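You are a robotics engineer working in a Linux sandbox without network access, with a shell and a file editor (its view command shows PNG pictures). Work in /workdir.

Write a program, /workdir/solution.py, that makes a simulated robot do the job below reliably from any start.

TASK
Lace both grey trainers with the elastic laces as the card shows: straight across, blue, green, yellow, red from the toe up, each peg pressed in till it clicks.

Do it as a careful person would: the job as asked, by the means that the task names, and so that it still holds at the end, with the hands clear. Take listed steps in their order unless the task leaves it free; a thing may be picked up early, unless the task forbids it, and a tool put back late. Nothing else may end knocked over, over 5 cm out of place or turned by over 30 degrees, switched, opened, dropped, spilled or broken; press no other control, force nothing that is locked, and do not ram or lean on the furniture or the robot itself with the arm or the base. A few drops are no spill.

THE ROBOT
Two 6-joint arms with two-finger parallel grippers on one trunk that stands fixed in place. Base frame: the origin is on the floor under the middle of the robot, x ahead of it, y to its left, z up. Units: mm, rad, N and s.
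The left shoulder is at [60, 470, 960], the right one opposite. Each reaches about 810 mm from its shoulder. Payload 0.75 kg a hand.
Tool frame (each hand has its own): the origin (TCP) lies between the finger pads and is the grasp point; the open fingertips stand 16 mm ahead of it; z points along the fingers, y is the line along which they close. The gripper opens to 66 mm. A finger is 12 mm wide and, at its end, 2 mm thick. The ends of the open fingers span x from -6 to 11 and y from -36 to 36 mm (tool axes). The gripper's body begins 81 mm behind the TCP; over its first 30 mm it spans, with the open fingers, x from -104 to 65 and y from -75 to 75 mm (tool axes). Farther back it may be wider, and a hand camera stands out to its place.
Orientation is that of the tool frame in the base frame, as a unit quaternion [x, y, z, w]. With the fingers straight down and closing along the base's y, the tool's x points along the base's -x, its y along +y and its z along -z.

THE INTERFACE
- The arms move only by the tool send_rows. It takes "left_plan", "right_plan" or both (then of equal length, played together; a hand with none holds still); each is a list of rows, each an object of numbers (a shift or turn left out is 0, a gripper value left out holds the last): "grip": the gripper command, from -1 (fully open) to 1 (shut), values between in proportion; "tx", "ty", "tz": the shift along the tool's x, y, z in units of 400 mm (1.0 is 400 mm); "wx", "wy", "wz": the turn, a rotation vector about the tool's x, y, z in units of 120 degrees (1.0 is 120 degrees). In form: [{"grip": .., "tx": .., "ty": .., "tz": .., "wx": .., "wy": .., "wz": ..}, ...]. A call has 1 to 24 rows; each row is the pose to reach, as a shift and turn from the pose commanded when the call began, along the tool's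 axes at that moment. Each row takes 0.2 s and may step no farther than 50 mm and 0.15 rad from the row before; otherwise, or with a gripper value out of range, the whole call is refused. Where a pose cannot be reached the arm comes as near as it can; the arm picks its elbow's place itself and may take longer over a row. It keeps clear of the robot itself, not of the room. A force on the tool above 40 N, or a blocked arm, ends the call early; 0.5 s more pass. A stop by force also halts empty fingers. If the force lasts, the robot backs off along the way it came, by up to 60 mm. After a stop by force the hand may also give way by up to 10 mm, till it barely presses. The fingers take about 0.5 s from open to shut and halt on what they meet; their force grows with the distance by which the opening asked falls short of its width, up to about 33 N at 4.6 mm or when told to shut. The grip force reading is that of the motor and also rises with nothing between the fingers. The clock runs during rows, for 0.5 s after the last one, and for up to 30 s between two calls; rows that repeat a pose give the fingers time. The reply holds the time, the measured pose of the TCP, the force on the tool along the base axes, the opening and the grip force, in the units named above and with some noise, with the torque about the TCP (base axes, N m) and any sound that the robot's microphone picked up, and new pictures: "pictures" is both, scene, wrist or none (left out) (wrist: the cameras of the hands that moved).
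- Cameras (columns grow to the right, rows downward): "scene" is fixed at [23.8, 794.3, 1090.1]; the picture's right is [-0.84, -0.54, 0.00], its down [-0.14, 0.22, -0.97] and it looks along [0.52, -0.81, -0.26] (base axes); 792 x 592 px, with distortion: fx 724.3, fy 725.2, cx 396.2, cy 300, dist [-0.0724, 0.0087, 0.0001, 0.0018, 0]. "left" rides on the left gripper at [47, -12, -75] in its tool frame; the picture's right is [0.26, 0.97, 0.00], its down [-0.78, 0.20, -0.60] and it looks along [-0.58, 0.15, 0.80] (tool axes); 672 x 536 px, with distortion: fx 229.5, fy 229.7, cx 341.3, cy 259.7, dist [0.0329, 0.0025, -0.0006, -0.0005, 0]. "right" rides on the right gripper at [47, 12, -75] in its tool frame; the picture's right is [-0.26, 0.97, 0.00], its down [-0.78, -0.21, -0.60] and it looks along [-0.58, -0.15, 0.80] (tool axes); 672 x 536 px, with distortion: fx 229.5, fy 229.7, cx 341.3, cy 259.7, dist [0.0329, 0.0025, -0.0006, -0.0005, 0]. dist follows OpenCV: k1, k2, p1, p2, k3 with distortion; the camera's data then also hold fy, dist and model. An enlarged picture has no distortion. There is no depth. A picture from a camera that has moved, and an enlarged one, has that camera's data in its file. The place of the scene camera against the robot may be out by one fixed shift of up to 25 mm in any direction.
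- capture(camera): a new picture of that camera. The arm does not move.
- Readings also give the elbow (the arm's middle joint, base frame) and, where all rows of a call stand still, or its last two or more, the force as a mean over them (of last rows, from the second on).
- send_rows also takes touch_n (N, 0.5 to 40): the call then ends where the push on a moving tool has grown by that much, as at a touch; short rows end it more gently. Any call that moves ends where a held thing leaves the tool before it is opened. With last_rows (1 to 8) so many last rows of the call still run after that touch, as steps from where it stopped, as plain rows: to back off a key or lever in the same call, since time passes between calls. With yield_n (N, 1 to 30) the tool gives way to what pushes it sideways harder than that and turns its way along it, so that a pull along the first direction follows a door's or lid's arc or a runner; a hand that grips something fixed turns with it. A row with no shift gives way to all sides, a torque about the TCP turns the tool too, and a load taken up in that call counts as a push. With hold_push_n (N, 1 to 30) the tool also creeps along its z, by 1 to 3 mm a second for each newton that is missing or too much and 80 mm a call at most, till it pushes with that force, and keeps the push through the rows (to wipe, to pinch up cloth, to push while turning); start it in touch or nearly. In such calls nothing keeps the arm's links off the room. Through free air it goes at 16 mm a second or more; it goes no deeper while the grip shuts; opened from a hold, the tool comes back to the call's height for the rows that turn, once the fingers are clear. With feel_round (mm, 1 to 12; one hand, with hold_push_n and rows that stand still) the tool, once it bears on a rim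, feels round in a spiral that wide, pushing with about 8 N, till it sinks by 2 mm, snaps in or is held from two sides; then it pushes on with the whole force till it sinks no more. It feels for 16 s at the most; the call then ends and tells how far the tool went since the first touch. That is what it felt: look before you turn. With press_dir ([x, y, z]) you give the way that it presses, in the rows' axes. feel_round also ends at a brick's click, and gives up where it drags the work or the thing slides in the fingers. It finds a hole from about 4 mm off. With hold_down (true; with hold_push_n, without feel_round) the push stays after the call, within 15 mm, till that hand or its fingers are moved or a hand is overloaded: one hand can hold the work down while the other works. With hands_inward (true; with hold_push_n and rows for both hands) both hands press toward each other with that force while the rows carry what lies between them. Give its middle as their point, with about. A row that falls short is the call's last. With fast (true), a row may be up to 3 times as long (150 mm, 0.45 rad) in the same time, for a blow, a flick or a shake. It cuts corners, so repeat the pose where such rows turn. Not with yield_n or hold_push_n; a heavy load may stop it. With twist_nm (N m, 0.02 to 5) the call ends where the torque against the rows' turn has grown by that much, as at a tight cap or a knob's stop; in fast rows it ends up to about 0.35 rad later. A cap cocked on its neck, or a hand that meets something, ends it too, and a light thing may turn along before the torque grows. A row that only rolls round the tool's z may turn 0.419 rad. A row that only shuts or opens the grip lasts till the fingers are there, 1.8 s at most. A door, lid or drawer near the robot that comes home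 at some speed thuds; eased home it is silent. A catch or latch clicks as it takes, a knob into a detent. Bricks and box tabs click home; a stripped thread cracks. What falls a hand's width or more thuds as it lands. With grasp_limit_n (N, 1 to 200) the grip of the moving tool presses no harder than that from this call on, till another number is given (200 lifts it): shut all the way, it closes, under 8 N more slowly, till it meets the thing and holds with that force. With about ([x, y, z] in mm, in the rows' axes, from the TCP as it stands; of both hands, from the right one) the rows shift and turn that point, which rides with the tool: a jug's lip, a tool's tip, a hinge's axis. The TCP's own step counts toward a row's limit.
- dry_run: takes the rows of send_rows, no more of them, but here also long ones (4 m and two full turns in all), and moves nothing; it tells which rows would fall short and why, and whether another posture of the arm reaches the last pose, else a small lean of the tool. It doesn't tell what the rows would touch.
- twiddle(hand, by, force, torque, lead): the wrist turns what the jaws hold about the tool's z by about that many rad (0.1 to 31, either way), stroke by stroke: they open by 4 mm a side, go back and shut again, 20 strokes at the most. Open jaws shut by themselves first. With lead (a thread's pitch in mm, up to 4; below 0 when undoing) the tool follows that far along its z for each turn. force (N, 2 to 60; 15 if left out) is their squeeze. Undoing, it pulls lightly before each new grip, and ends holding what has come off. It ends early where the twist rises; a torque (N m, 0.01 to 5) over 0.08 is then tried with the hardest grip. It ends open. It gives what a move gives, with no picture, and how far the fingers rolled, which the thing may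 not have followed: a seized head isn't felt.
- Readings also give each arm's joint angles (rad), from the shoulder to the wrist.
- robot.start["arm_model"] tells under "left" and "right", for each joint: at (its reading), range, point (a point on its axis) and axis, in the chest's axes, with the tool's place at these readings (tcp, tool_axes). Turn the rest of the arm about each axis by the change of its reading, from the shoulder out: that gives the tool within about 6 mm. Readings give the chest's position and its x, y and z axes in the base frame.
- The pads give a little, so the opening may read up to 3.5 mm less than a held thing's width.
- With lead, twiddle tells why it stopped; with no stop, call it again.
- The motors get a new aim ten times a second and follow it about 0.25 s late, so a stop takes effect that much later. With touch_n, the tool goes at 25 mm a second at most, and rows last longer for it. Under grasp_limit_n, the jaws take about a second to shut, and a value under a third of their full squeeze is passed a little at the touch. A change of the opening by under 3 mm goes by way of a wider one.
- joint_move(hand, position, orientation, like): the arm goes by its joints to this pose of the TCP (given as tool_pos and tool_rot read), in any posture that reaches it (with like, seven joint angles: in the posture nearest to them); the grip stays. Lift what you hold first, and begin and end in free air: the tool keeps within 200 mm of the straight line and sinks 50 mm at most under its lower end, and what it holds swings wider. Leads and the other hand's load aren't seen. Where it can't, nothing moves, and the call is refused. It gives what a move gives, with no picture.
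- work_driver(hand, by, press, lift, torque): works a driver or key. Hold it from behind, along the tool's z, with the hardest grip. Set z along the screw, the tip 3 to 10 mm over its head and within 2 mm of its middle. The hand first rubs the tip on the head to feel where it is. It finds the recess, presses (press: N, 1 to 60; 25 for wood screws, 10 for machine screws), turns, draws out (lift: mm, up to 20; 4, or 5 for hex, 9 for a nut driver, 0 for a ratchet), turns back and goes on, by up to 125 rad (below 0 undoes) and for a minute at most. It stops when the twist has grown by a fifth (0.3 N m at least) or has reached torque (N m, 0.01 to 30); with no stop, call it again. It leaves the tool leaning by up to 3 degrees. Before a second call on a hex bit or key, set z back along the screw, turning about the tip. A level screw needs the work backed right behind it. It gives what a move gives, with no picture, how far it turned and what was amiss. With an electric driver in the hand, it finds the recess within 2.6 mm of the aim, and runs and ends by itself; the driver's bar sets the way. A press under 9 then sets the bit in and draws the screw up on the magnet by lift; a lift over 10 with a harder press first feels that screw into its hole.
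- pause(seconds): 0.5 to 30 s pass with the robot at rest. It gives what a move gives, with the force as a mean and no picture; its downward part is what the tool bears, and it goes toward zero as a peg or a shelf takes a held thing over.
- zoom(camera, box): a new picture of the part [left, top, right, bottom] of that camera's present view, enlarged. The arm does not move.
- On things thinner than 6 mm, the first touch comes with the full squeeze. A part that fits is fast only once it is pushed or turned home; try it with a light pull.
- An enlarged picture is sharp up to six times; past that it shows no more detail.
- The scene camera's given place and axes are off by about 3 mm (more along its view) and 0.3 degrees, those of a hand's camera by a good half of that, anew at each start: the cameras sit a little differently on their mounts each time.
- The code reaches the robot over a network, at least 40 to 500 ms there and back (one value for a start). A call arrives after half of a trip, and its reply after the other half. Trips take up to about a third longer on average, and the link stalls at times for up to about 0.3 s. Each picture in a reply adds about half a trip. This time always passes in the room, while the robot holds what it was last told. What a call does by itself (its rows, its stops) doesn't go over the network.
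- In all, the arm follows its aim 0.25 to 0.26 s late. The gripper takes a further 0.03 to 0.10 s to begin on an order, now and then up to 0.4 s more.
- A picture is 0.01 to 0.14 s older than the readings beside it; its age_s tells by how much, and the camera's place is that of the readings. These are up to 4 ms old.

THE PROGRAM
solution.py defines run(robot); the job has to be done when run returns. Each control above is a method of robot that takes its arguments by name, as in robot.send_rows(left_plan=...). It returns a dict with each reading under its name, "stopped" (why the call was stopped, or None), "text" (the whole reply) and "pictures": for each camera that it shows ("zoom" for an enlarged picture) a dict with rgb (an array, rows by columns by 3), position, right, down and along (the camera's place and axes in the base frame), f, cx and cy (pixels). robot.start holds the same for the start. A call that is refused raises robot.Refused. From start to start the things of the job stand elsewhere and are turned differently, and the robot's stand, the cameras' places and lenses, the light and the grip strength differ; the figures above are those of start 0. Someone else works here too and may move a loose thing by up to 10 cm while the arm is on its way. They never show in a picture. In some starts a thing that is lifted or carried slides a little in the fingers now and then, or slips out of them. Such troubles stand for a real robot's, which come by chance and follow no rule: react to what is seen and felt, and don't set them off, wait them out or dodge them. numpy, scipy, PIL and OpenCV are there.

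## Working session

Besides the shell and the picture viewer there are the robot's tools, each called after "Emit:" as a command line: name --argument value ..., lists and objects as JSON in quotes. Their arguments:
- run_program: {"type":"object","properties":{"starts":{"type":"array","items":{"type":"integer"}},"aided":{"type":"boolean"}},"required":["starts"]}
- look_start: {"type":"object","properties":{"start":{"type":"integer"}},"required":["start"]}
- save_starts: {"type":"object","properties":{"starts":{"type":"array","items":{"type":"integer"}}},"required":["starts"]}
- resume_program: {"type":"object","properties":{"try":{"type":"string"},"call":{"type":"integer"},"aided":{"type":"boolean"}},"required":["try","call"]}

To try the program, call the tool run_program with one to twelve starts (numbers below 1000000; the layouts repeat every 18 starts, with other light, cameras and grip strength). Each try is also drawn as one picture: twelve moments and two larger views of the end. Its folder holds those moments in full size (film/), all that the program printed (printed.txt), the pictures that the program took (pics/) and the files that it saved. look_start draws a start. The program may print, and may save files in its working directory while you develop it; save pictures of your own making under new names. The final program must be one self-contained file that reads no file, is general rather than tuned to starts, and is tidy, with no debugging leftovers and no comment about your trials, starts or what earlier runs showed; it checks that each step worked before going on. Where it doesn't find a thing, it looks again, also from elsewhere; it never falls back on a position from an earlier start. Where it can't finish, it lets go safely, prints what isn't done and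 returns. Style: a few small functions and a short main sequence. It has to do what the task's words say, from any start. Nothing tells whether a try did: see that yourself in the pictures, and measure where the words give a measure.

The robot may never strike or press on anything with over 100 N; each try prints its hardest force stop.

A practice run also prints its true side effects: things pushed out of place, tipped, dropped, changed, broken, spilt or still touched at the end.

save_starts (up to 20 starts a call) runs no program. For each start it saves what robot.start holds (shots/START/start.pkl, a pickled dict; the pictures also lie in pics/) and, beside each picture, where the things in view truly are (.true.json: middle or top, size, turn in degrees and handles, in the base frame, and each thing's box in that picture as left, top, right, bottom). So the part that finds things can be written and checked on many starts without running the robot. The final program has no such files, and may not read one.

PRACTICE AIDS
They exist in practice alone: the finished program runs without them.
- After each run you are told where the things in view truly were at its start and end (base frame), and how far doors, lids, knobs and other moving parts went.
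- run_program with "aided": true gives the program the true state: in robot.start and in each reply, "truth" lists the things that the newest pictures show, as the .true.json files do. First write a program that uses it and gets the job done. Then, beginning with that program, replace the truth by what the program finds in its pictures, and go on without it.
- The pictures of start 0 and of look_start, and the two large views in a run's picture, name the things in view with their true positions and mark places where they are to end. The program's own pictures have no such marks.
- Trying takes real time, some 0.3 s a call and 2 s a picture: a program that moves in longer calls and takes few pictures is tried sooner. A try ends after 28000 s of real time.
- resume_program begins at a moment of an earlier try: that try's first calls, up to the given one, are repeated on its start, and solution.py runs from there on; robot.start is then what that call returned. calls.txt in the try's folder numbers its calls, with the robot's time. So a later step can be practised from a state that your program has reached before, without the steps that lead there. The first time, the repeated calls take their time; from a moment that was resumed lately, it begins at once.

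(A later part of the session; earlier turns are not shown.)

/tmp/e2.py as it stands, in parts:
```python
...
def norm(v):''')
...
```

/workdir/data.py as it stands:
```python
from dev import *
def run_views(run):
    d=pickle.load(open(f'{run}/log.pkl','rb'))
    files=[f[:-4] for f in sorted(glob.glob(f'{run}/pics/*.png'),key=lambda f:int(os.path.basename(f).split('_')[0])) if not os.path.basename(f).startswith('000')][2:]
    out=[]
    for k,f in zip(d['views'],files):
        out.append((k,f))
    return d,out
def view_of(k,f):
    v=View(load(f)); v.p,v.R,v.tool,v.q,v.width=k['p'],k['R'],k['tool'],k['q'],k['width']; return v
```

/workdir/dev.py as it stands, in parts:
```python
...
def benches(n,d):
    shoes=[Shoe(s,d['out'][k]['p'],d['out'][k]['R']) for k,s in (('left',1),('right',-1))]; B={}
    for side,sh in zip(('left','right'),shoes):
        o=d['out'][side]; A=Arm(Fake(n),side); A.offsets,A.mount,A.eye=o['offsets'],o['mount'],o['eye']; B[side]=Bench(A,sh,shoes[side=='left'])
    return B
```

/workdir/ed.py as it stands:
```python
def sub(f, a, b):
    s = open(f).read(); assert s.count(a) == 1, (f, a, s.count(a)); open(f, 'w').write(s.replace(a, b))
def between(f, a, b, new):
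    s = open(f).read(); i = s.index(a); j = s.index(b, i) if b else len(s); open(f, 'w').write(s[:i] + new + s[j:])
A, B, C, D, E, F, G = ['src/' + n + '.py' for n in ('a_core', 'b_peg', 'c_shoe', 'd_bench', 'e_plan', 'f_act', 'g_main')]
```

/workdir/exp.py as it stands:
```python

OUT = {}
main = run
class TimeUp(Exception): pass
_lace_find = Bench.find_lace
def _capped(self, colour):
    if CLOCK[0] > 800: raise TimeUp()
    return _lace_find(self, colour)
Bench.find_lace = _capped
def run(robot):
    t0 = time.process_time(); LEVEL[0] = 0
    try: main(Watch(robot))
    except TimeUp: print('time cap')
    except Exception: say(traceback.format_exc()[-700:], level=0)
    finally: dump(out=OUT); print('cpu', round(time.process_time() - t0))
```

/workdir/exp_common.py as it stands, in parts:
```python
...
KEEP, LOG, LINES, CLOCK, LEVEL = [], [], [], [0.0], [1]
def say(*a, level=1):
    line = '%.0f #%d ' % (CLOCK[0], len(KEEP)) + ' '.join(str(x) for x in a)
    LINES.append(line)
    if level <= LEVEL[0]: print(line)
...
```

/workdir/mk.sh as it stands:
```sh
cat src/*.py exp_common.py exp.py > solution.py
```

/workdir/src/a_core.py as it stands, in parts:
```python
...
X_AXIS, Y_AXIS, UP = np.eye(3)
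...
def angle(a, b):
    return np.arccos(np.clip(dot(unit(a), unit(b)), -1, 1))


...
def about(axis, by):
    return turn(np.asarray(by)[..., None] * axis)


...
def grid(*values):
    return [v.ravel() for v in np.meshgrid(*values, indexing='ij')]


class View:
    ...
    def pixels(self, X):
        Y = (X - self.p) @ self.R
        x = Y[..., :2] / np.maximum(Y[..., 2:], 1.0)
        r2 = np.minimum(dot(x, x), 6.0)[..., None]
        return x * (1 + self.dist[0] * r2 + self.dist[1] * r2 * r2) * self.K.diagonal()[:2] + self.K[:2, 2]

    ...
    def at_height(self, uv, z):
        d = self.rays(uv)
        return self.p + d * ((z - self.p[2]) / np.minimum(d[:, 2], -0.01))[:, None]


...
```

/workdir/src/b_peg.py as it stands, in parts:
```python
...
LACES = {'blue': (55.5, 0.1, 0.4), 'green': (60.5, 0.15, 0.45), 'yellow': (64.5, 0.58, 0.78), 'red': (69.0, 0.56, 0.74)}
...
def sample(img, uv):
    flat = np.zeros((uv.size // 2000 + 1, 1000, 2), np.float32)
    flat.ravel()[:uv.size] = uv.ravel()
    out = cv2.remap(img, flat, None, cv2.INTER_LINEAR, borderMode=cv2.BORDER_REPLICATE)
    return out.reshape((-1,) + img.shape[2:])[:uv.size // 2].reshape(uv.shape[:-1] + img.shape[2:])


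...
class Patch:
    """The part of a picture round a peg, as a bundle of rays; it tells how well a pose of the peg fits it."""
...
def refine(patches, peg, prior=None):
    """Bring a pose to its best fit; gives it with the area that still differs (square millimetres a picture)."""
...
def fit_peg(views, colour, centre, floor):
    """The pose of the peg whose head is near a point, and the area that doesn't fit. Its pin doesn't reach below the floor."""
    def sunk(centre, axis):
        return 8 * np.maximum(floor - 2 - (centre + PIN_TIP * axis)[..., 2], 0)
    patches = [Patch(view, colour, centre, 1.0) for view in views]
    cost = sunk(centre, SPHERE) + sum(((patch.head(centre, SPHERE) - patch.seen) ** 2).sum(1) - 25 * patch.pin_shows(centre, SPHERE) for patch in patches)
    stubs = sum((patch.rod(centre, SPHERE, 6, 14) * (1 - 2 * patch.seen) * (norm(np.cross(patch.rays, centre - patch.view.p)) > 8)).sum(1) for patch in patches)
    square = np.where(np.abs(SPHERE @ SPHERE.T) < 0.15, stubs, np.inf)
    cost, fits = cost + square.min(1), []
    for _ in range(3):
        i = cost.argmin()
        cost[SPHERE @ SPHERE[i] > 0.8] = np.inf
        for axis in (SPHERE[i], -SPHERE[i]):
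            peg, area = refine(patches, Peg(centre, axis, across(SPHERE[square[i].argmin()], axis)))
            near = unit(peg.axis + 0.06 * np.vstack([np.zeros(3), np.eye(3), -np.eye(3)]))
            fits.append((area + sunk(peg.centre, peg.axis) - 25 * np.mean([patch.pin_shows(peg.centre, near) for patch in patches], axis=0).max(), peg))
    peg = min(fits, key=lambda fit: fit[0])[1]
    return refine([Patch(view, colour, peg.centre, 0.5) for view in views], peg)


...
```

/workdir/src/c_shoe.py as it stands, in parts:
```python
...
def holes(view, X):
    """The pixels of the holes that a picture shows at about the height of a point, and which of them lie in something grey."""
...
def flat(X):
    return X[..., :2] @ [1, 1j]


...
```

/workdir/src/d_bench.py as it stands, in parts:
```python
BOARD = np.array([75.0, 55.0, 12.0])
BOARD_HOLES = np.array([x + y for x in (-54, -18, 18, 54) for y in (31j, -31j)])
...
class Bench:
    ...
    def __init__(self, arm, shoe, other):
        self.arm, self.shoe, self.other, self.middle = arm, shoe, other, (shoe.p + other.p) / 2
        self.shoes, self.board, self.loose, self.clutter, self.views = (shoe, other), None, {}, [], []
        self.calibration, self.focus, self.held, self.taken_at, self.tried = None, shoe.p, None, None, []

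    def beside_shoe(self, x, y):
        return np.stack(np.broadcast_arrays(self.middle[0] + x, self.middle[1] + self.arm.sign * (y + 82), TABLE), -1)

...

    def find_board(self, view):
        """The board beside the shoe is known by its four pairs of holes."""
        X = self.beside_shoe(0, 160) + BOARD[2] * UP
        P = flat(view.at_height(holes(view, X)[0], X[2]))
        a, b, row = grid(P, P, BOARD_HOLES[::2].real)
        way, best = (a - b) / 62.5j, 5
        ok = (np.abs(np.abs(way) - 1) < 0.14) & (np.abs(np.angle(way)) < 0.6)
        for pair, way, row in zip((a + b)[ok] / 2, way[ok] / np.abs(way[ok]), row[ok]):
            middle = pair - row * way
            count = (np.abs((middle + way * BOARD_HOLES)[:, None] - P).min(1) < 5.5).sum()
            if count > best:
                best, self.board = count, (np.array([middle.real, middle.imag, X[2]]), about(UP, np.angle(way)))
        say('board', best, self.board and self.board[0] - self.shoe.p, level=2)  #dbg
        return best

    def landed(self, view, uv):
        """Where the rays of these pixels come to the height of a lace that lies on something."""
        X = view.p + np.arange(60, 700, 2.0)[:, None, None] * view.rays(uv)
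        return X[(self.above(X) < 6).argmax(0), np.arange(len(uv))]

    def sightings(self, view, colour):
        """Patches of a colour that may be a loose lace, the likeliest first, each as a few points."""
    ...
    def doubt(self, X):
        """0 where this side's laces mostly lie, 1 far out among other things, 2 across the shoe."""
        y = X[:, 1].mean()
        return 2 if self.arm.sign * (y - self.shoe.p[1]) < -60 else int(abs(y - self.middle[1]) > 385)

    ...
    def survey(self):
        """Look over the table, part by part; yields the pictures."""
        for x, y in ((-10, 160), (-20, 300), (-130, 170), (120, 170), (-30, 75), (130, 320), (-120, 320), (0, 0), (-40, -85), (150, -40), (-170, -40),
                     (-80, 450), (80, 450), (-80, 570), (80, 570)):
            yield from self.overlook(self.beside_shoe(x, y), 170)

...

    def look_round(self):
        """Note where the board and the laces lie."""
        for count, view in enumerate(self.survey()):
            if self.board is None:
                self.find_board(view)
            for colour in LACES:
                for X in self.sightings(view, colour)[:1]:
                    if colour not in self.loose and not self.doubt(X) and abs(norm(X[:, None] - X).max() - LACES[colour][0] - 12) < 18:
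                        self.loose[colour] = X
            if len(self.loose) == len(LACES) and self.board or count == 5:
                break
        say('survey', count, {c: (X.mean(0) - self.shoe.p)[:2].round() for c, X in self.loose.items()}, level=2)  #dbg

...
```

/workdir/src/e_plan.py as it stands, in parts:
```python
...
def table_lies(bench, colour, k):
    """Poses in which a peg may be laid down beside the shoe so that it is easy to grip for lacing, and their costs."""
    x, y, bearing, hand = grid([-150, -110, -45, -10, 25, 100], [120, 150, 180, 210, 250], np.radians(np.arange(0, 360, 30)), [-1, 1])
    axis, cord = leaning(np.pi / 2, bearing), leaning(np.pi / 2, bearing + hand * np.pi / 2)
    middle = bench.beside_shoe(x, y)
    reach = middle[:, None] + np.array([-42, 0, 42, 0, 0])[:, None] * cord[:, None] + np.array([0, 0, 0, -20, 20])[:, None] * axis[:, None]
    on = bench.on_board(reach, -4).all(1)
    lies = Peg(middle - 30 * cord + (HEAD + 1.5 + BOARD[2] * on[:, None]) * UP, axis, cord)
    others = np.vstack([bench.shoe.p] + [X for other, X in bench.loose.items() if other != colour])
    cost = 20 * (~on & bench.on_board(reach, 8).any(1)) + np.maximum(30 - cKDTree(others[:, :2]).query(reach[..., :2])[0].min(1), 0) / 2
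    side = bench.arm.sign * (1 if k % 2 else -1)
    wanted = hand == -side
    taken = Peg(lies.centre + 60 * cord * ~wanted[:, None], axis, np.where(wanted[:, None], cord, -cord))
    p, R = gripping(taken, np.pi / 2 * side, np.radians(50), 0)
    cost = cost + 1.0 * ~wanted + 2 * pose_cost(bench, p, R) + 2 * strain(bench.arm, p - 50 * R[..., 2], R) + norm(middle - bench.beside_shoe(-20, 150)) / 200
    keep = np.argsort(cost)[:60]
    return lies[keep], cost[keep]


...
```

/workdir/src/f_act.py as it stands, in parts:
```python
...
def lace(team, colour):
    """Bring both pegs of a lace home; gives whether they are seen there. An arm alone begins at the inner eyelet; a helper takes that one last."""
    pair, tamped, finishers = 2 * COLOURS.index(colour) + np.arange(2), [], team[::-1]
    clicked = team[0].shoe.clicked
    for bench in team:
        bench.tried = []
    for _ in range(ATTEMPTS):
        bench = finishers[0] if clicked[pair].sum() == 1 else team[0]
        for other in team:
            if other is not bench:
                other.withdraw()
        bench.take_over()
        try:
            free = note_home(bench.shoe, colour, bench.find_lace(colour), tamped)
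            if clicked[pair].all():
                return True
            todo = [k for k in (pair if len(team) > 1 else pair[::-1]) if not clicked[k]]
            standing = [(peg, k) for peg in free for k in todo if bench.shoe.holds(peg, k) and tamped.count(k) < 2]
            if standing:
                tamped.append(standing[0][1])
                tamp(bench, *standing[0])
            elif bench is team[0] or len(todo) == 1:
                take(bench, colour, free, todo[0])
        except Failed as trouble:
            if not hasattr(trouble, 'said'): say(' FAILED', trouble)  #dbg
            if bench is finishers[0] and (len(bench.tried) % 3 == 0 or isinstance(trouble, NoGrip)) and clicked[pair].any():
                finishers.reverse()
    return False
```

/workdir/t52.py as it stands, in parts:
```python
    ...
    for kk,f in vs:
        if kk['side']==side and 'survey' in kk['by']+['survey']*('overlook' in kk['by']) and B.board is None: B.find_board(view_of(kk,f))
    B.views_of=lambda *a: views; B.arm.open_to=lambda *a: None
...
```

View /workdir/v/a.png

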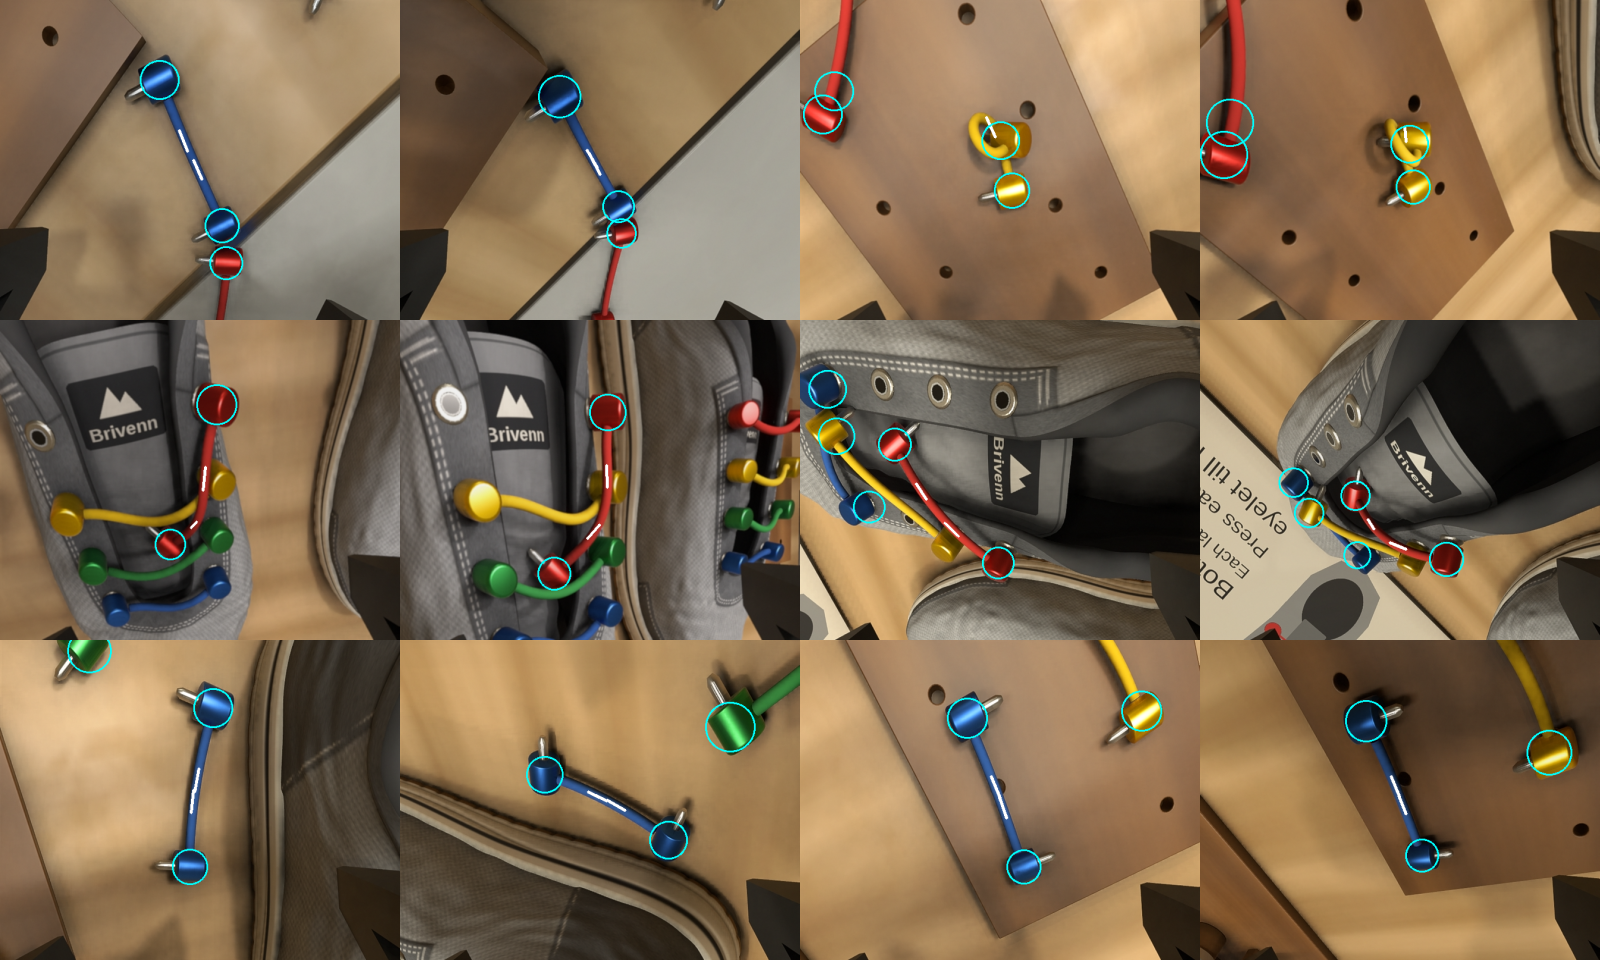

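```bash
cd /workdir && python3 - <<'E'
from ed import *
sub(B, "    return refine([Patch(view, colour, peg.centre, 0.5) for view in views], peg)\n", "    return refine([Patch(view, colour, peg.centre, 0.5) for view in views], peg, lambda tried: 5 * tried.cord[:, 2:])\n")
sub(E, "    keep = np.argsort(cost)[:60]\n", "    keep = np.concatenate([np.flatnonzero(kind)[np.argsort(cost[kind])[:45]] for kind in (wanted, ~wanted)])\n")
between(D, "    def find_board(", "    def landed(", '''    def find_board(self, view):
        """The board beside the shoe is known by its four pairs of holes, and by its like shade from end to end. The best sight counts."""
        X = self.beside_shoe(0, 160) + BOARD[2] * UP
        P = flat(view.at_height(holes(view, X)[0], X[2]))
        a, b, row = grid(P, P, BOARD_HOLES[::2].real)
        way, strips = (a - b) / 62.5j, np.transpose(grid([-64, 0, 64], np.arange(-40, 41, 10), [0]))
        ok = (np.abs(np.abs(way) - 1) < 0.14) & (np.abs(np.angle(way)) < 0.6)
        for pair, way, row in zip((a + b)[ok] / 2, way[ok] / np.abs(way[ok]), row[ok]):
            middle = pair - row * way
            p, R = np.array([middle.real, middle.imag, X[2]]), about(UP, np.angle(way))
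            shades = np.median(np.log(sample(view.rgb, view.pixels(p + strips @ R.T)).mean(1) + 10).reshape(3, -1), axis=1)
            score = (np.abs((middle + way * BOARD_HOLES)[:, None] - P).min(1) < 5.5).sum() - min(np.ptp(shades), 0.9)
            if score > self.board_score:
                self.board, self.board_score = (p, R), score
        say('board', round(self.board_score, 2), self.board and self.board[0] - self.shoe.p, level=2)  #dbg

''')
between(D, "    def look_round(", "        say('survey'", '''    def look_round(self):
        """Note where the board and the laces lie."""
        self.board_score = 5
        for count, view in enumerate(self.survey()):
            self.find_board(view)
            for colour in LACES:
                for X in self.sightings(view, colour)[:1]:
                    if colour not in self.loose and not self.doubt(X) and abs(norm(X[:, None] - X).max() - LACES[colour][0] - 12) < 18:
                        self.loose[colour] = X
            if len(self.loose) == len(LACES) and self.board_score > 6 or count == 5:
                break
''')
sub(D, "self.shoes, self.board, self.loose, self.clutter, self.views = (shoe, other), None, {}, [], []", "self.shoes, self.board, self.board_score, self.loose, self.clutter, self.views = (shoe, other), None, 0, {}, [], []")
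sub(F, """            if bench is finishers[0] and (len(bench.tried) % 3 == 0 or isinstance(trouble, NoGrip)) and clicked[pair].any():
                finishers.reverse()
""", """            if isinstance(trouble, NoGrip) and not clicked[pair].any():
                bench.look_round()
            elif bench is finishers[0] and clicked[pair].any() and (isinstance(trouble, NoGrip) or len(bench.tried) > 3):
                finishers.reverse()
""")
sub('t52.py', "and B.board is None: B.find_board(view_of(kk,f))", "and B.board_score<6: B.board_score=max(B.board_score,5); B.find_board(view_of(kk,f))")
E
python3 t52.py 2>&1 | grep -v "  shoe" | cut -c1-150 | head -40; cat > t53.py <<'E'
from data import *
LEVEL[0]=0
for n in (0,1,3,5,6,9,10,12,15,16):
    d,vs=run_views(f'runs/025_start{n}'); Bs=benches(n,d)
    for side in ('left','right'):
        B=Bs[side]; out=[]
        for kk,f in [x for x in vs if x[0]['side']==side and 'look_round' in x[0]['by']][:4]:
            B.board=None; B.board_score=5; B.find_board(view_of(kk,f))
            if B.board: out.append('%.1f(%.0f %.0f)'%(B.board_score,*(B.board[0]-B.shoe.p)[:2]))
            else: out.append('-')
        print(n,side[0],*out,end=' | ')
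    print()
E
python3 t53.py
```

```text
0 #2 board 6.85 [-10.66 138.52 -66.6 ]
0 #2  see blue ['(-85 202 -72|0.9 -0.3 0.0|0.3 0.9 0.1)', '(-67 255 -72|1.0 -0.3 0.0|-0.3 -0.9 -0.1)'] 3
t 0.7112452983856201 [array([-55.75, 267.69, -72.6 ]), array([-83.09, 201.97, -73.11]), array([-64.98, 254.97, -73.12])]
0 #2   plan 0 11.9 55.6 roll 90 slant 85 flip 0 lean 9
0 #2   plan 5 11.9 1.6 roll 90 slant 85 flip 0 lean 9
0 #2   plan 11 0.0 1.0 roll -114 slant 91 flip 0 lean 20
0 #2   plan 11 0.0 0.0 roll 100 slant 91 flip 0 lean 17
-> False True 1.1798391342163086
cord heights [np.float64(4.7), np.float64(1.0)]
0 #2 board 5.81 [ -13.08 -163.99  -66.59]
0 #2 board 5.81 [ -13.08 -163.99  -66.59]
0 #2 board 6.94 [ -13.17 -165.11  -66.59]
0 #2  see yellow ['(-11 149 -60|-0.3 1.0 -0.0|-1.0 -0.3 0.1)'] 4
t 0.7803134918212891 [array([ -27.44, -143.46,  -54.59]), array([ -67.44, -195.46,  -58.59]), array([ -71.44, -187.46,  -60.59]), array([  -9.72, -148
0 #2   plan 0 3.9 1000.0 roll 70 slant 95 flip 1 lean 25
0 #2   plan 5 3.9 2.5 roll 70 slant 95 flip 0 lean 25
0 #2   plan 11 0.0 1.0 roll 94 slant 90 flip 0 lean 1
-> False False 1.125596284866333
cord heights [np.float64(14.1)]
0 #2 board 7.77 [ -14.56 -173.99  -66.57]
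0 #2  see red ['(-36 -33 11|-0.2 0.6 -0.8|0.9 0.4 0.1)', '(18 -8 -10|-0.8 0.6 -0.2|-0.5 -0.6 0.5)'] 2
t 1.0242414474487305 [array([-37.99,  30.54,  11.35]), array([17.8 ,  9.28, -9.64])]
0 #2   seated 7 True [-0.3  -0.32  0.45] 4.0
0 #2   plan 11 8.3 1.1 roll 105 slant 111 flip 1 lean 36
-> False True 1.1606628894805908
cord heights [np.float64(-1.4), np.float64(7.6)]
0 #2 board 5 None
0 #2 board 5 None
0 #2 board 6.84 [ -50.42 -177.83  -66.62]
0 #2  see red ['(-36 -33 13|-0.3 0.6 -0.8|0.9 0.4 -0.0)', '(14 4 -6|-0.8 0.6 -0.3|-0.6 -0.5 0.6)'] 5
t 0.9283311367034912 [array([ 26.24, -30.65,   5.38]), array([26.24, 13.35,  9.38]), array([ 26.24, -16.65,  11.38]), array([-30.79,  37.67,  12.39]),
0 #2   seated 7 True [ 0.37 -0.35 -0.69] 10.0
0 #2   plan 5 9.8 3.7 roll 150 slant 105 flip 0 lean 40
0 #2   plan 11 0.5 1.1 roll 100 slant 93 flip 0 lean 37
-> False True 1.0577318668365479
cord heights [np.float64(10.1), np.float64(19.5)]
0 #2 board 5 None
0 #2 board 5 None
0 #2 board 6.93 [ -63.46 -177.37  -66.64]
0 #2  see blue ['(-121 54 -71|-0.4 0.9 -0.2|0.9 0.4 -0.1)', '(-68 71 -72|-0.1 1.0 -0.2|-1.0 -0.1 0.0)'] 3
0 l 7.8(-10 138) | 0 r 6.9(-9 -185) - 7.9(-9 -185) | 
1 l 6.8(-12 156) - 7.8(-12 156) | 1 r 5.9(25 -138) - 8.0(-10 -139) - | 
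3 l 7.8(-23 164) - 7.8(-23 164) | 3 r 7.8(-7 -149) - 7.0(-6 -149) | 
5 l 6.9(-14 155) - 6.9(-15 154) - | 5 r 7.8(-3 -161) 6.9(-4 -162) | 
6 l 7.7(-13 155) - - - | 6 r 6.8(-13 -164) - 6.9(-13 -164) - | 
9 l 7.9(-41 158) | 9 r 7.8(-22 -147) - 7.0(-22 -147) | 
10 l 6.6(2 156) - 6.8(2 156) | 10 r 6.8(-37 -137) - 8.0(-36 -138) - | 
12 l 7.9(-3 151) - 6.1(-3 152) | 12 r - - 6.8(-64 -178) | 
15 l 7.8(11 166) 6.9(10 166) 6.8(10 165) | 15 r 6.9(-9 -162) - 6.9(-9 -163) - | 
16 l 7.8(-12 156) | 16 r 7.8(-13 -156) - 6.9(-14 -157) | 
```

```bash
cd /workdir && ls -l --time-style=full-iso runs/027_start*/log.txt | cut -d' ' -f6-9; sed -i 's/CLOCK\[0\] > 800/CLOCK[0] > 2000/' exp.py && sh mk.sh; rm -rf src27; cp -r src src28
```

```text
4606 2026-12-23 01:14:46.836252941 +0000
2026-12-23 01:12:54.319740268 +0000 runs/027_start12/log.txt
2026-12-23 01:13:40.770165845 +0000 runs/027_start5/log.txt
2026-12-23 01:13:58.693408023 +0000 runs/027_start6/log.txt
```

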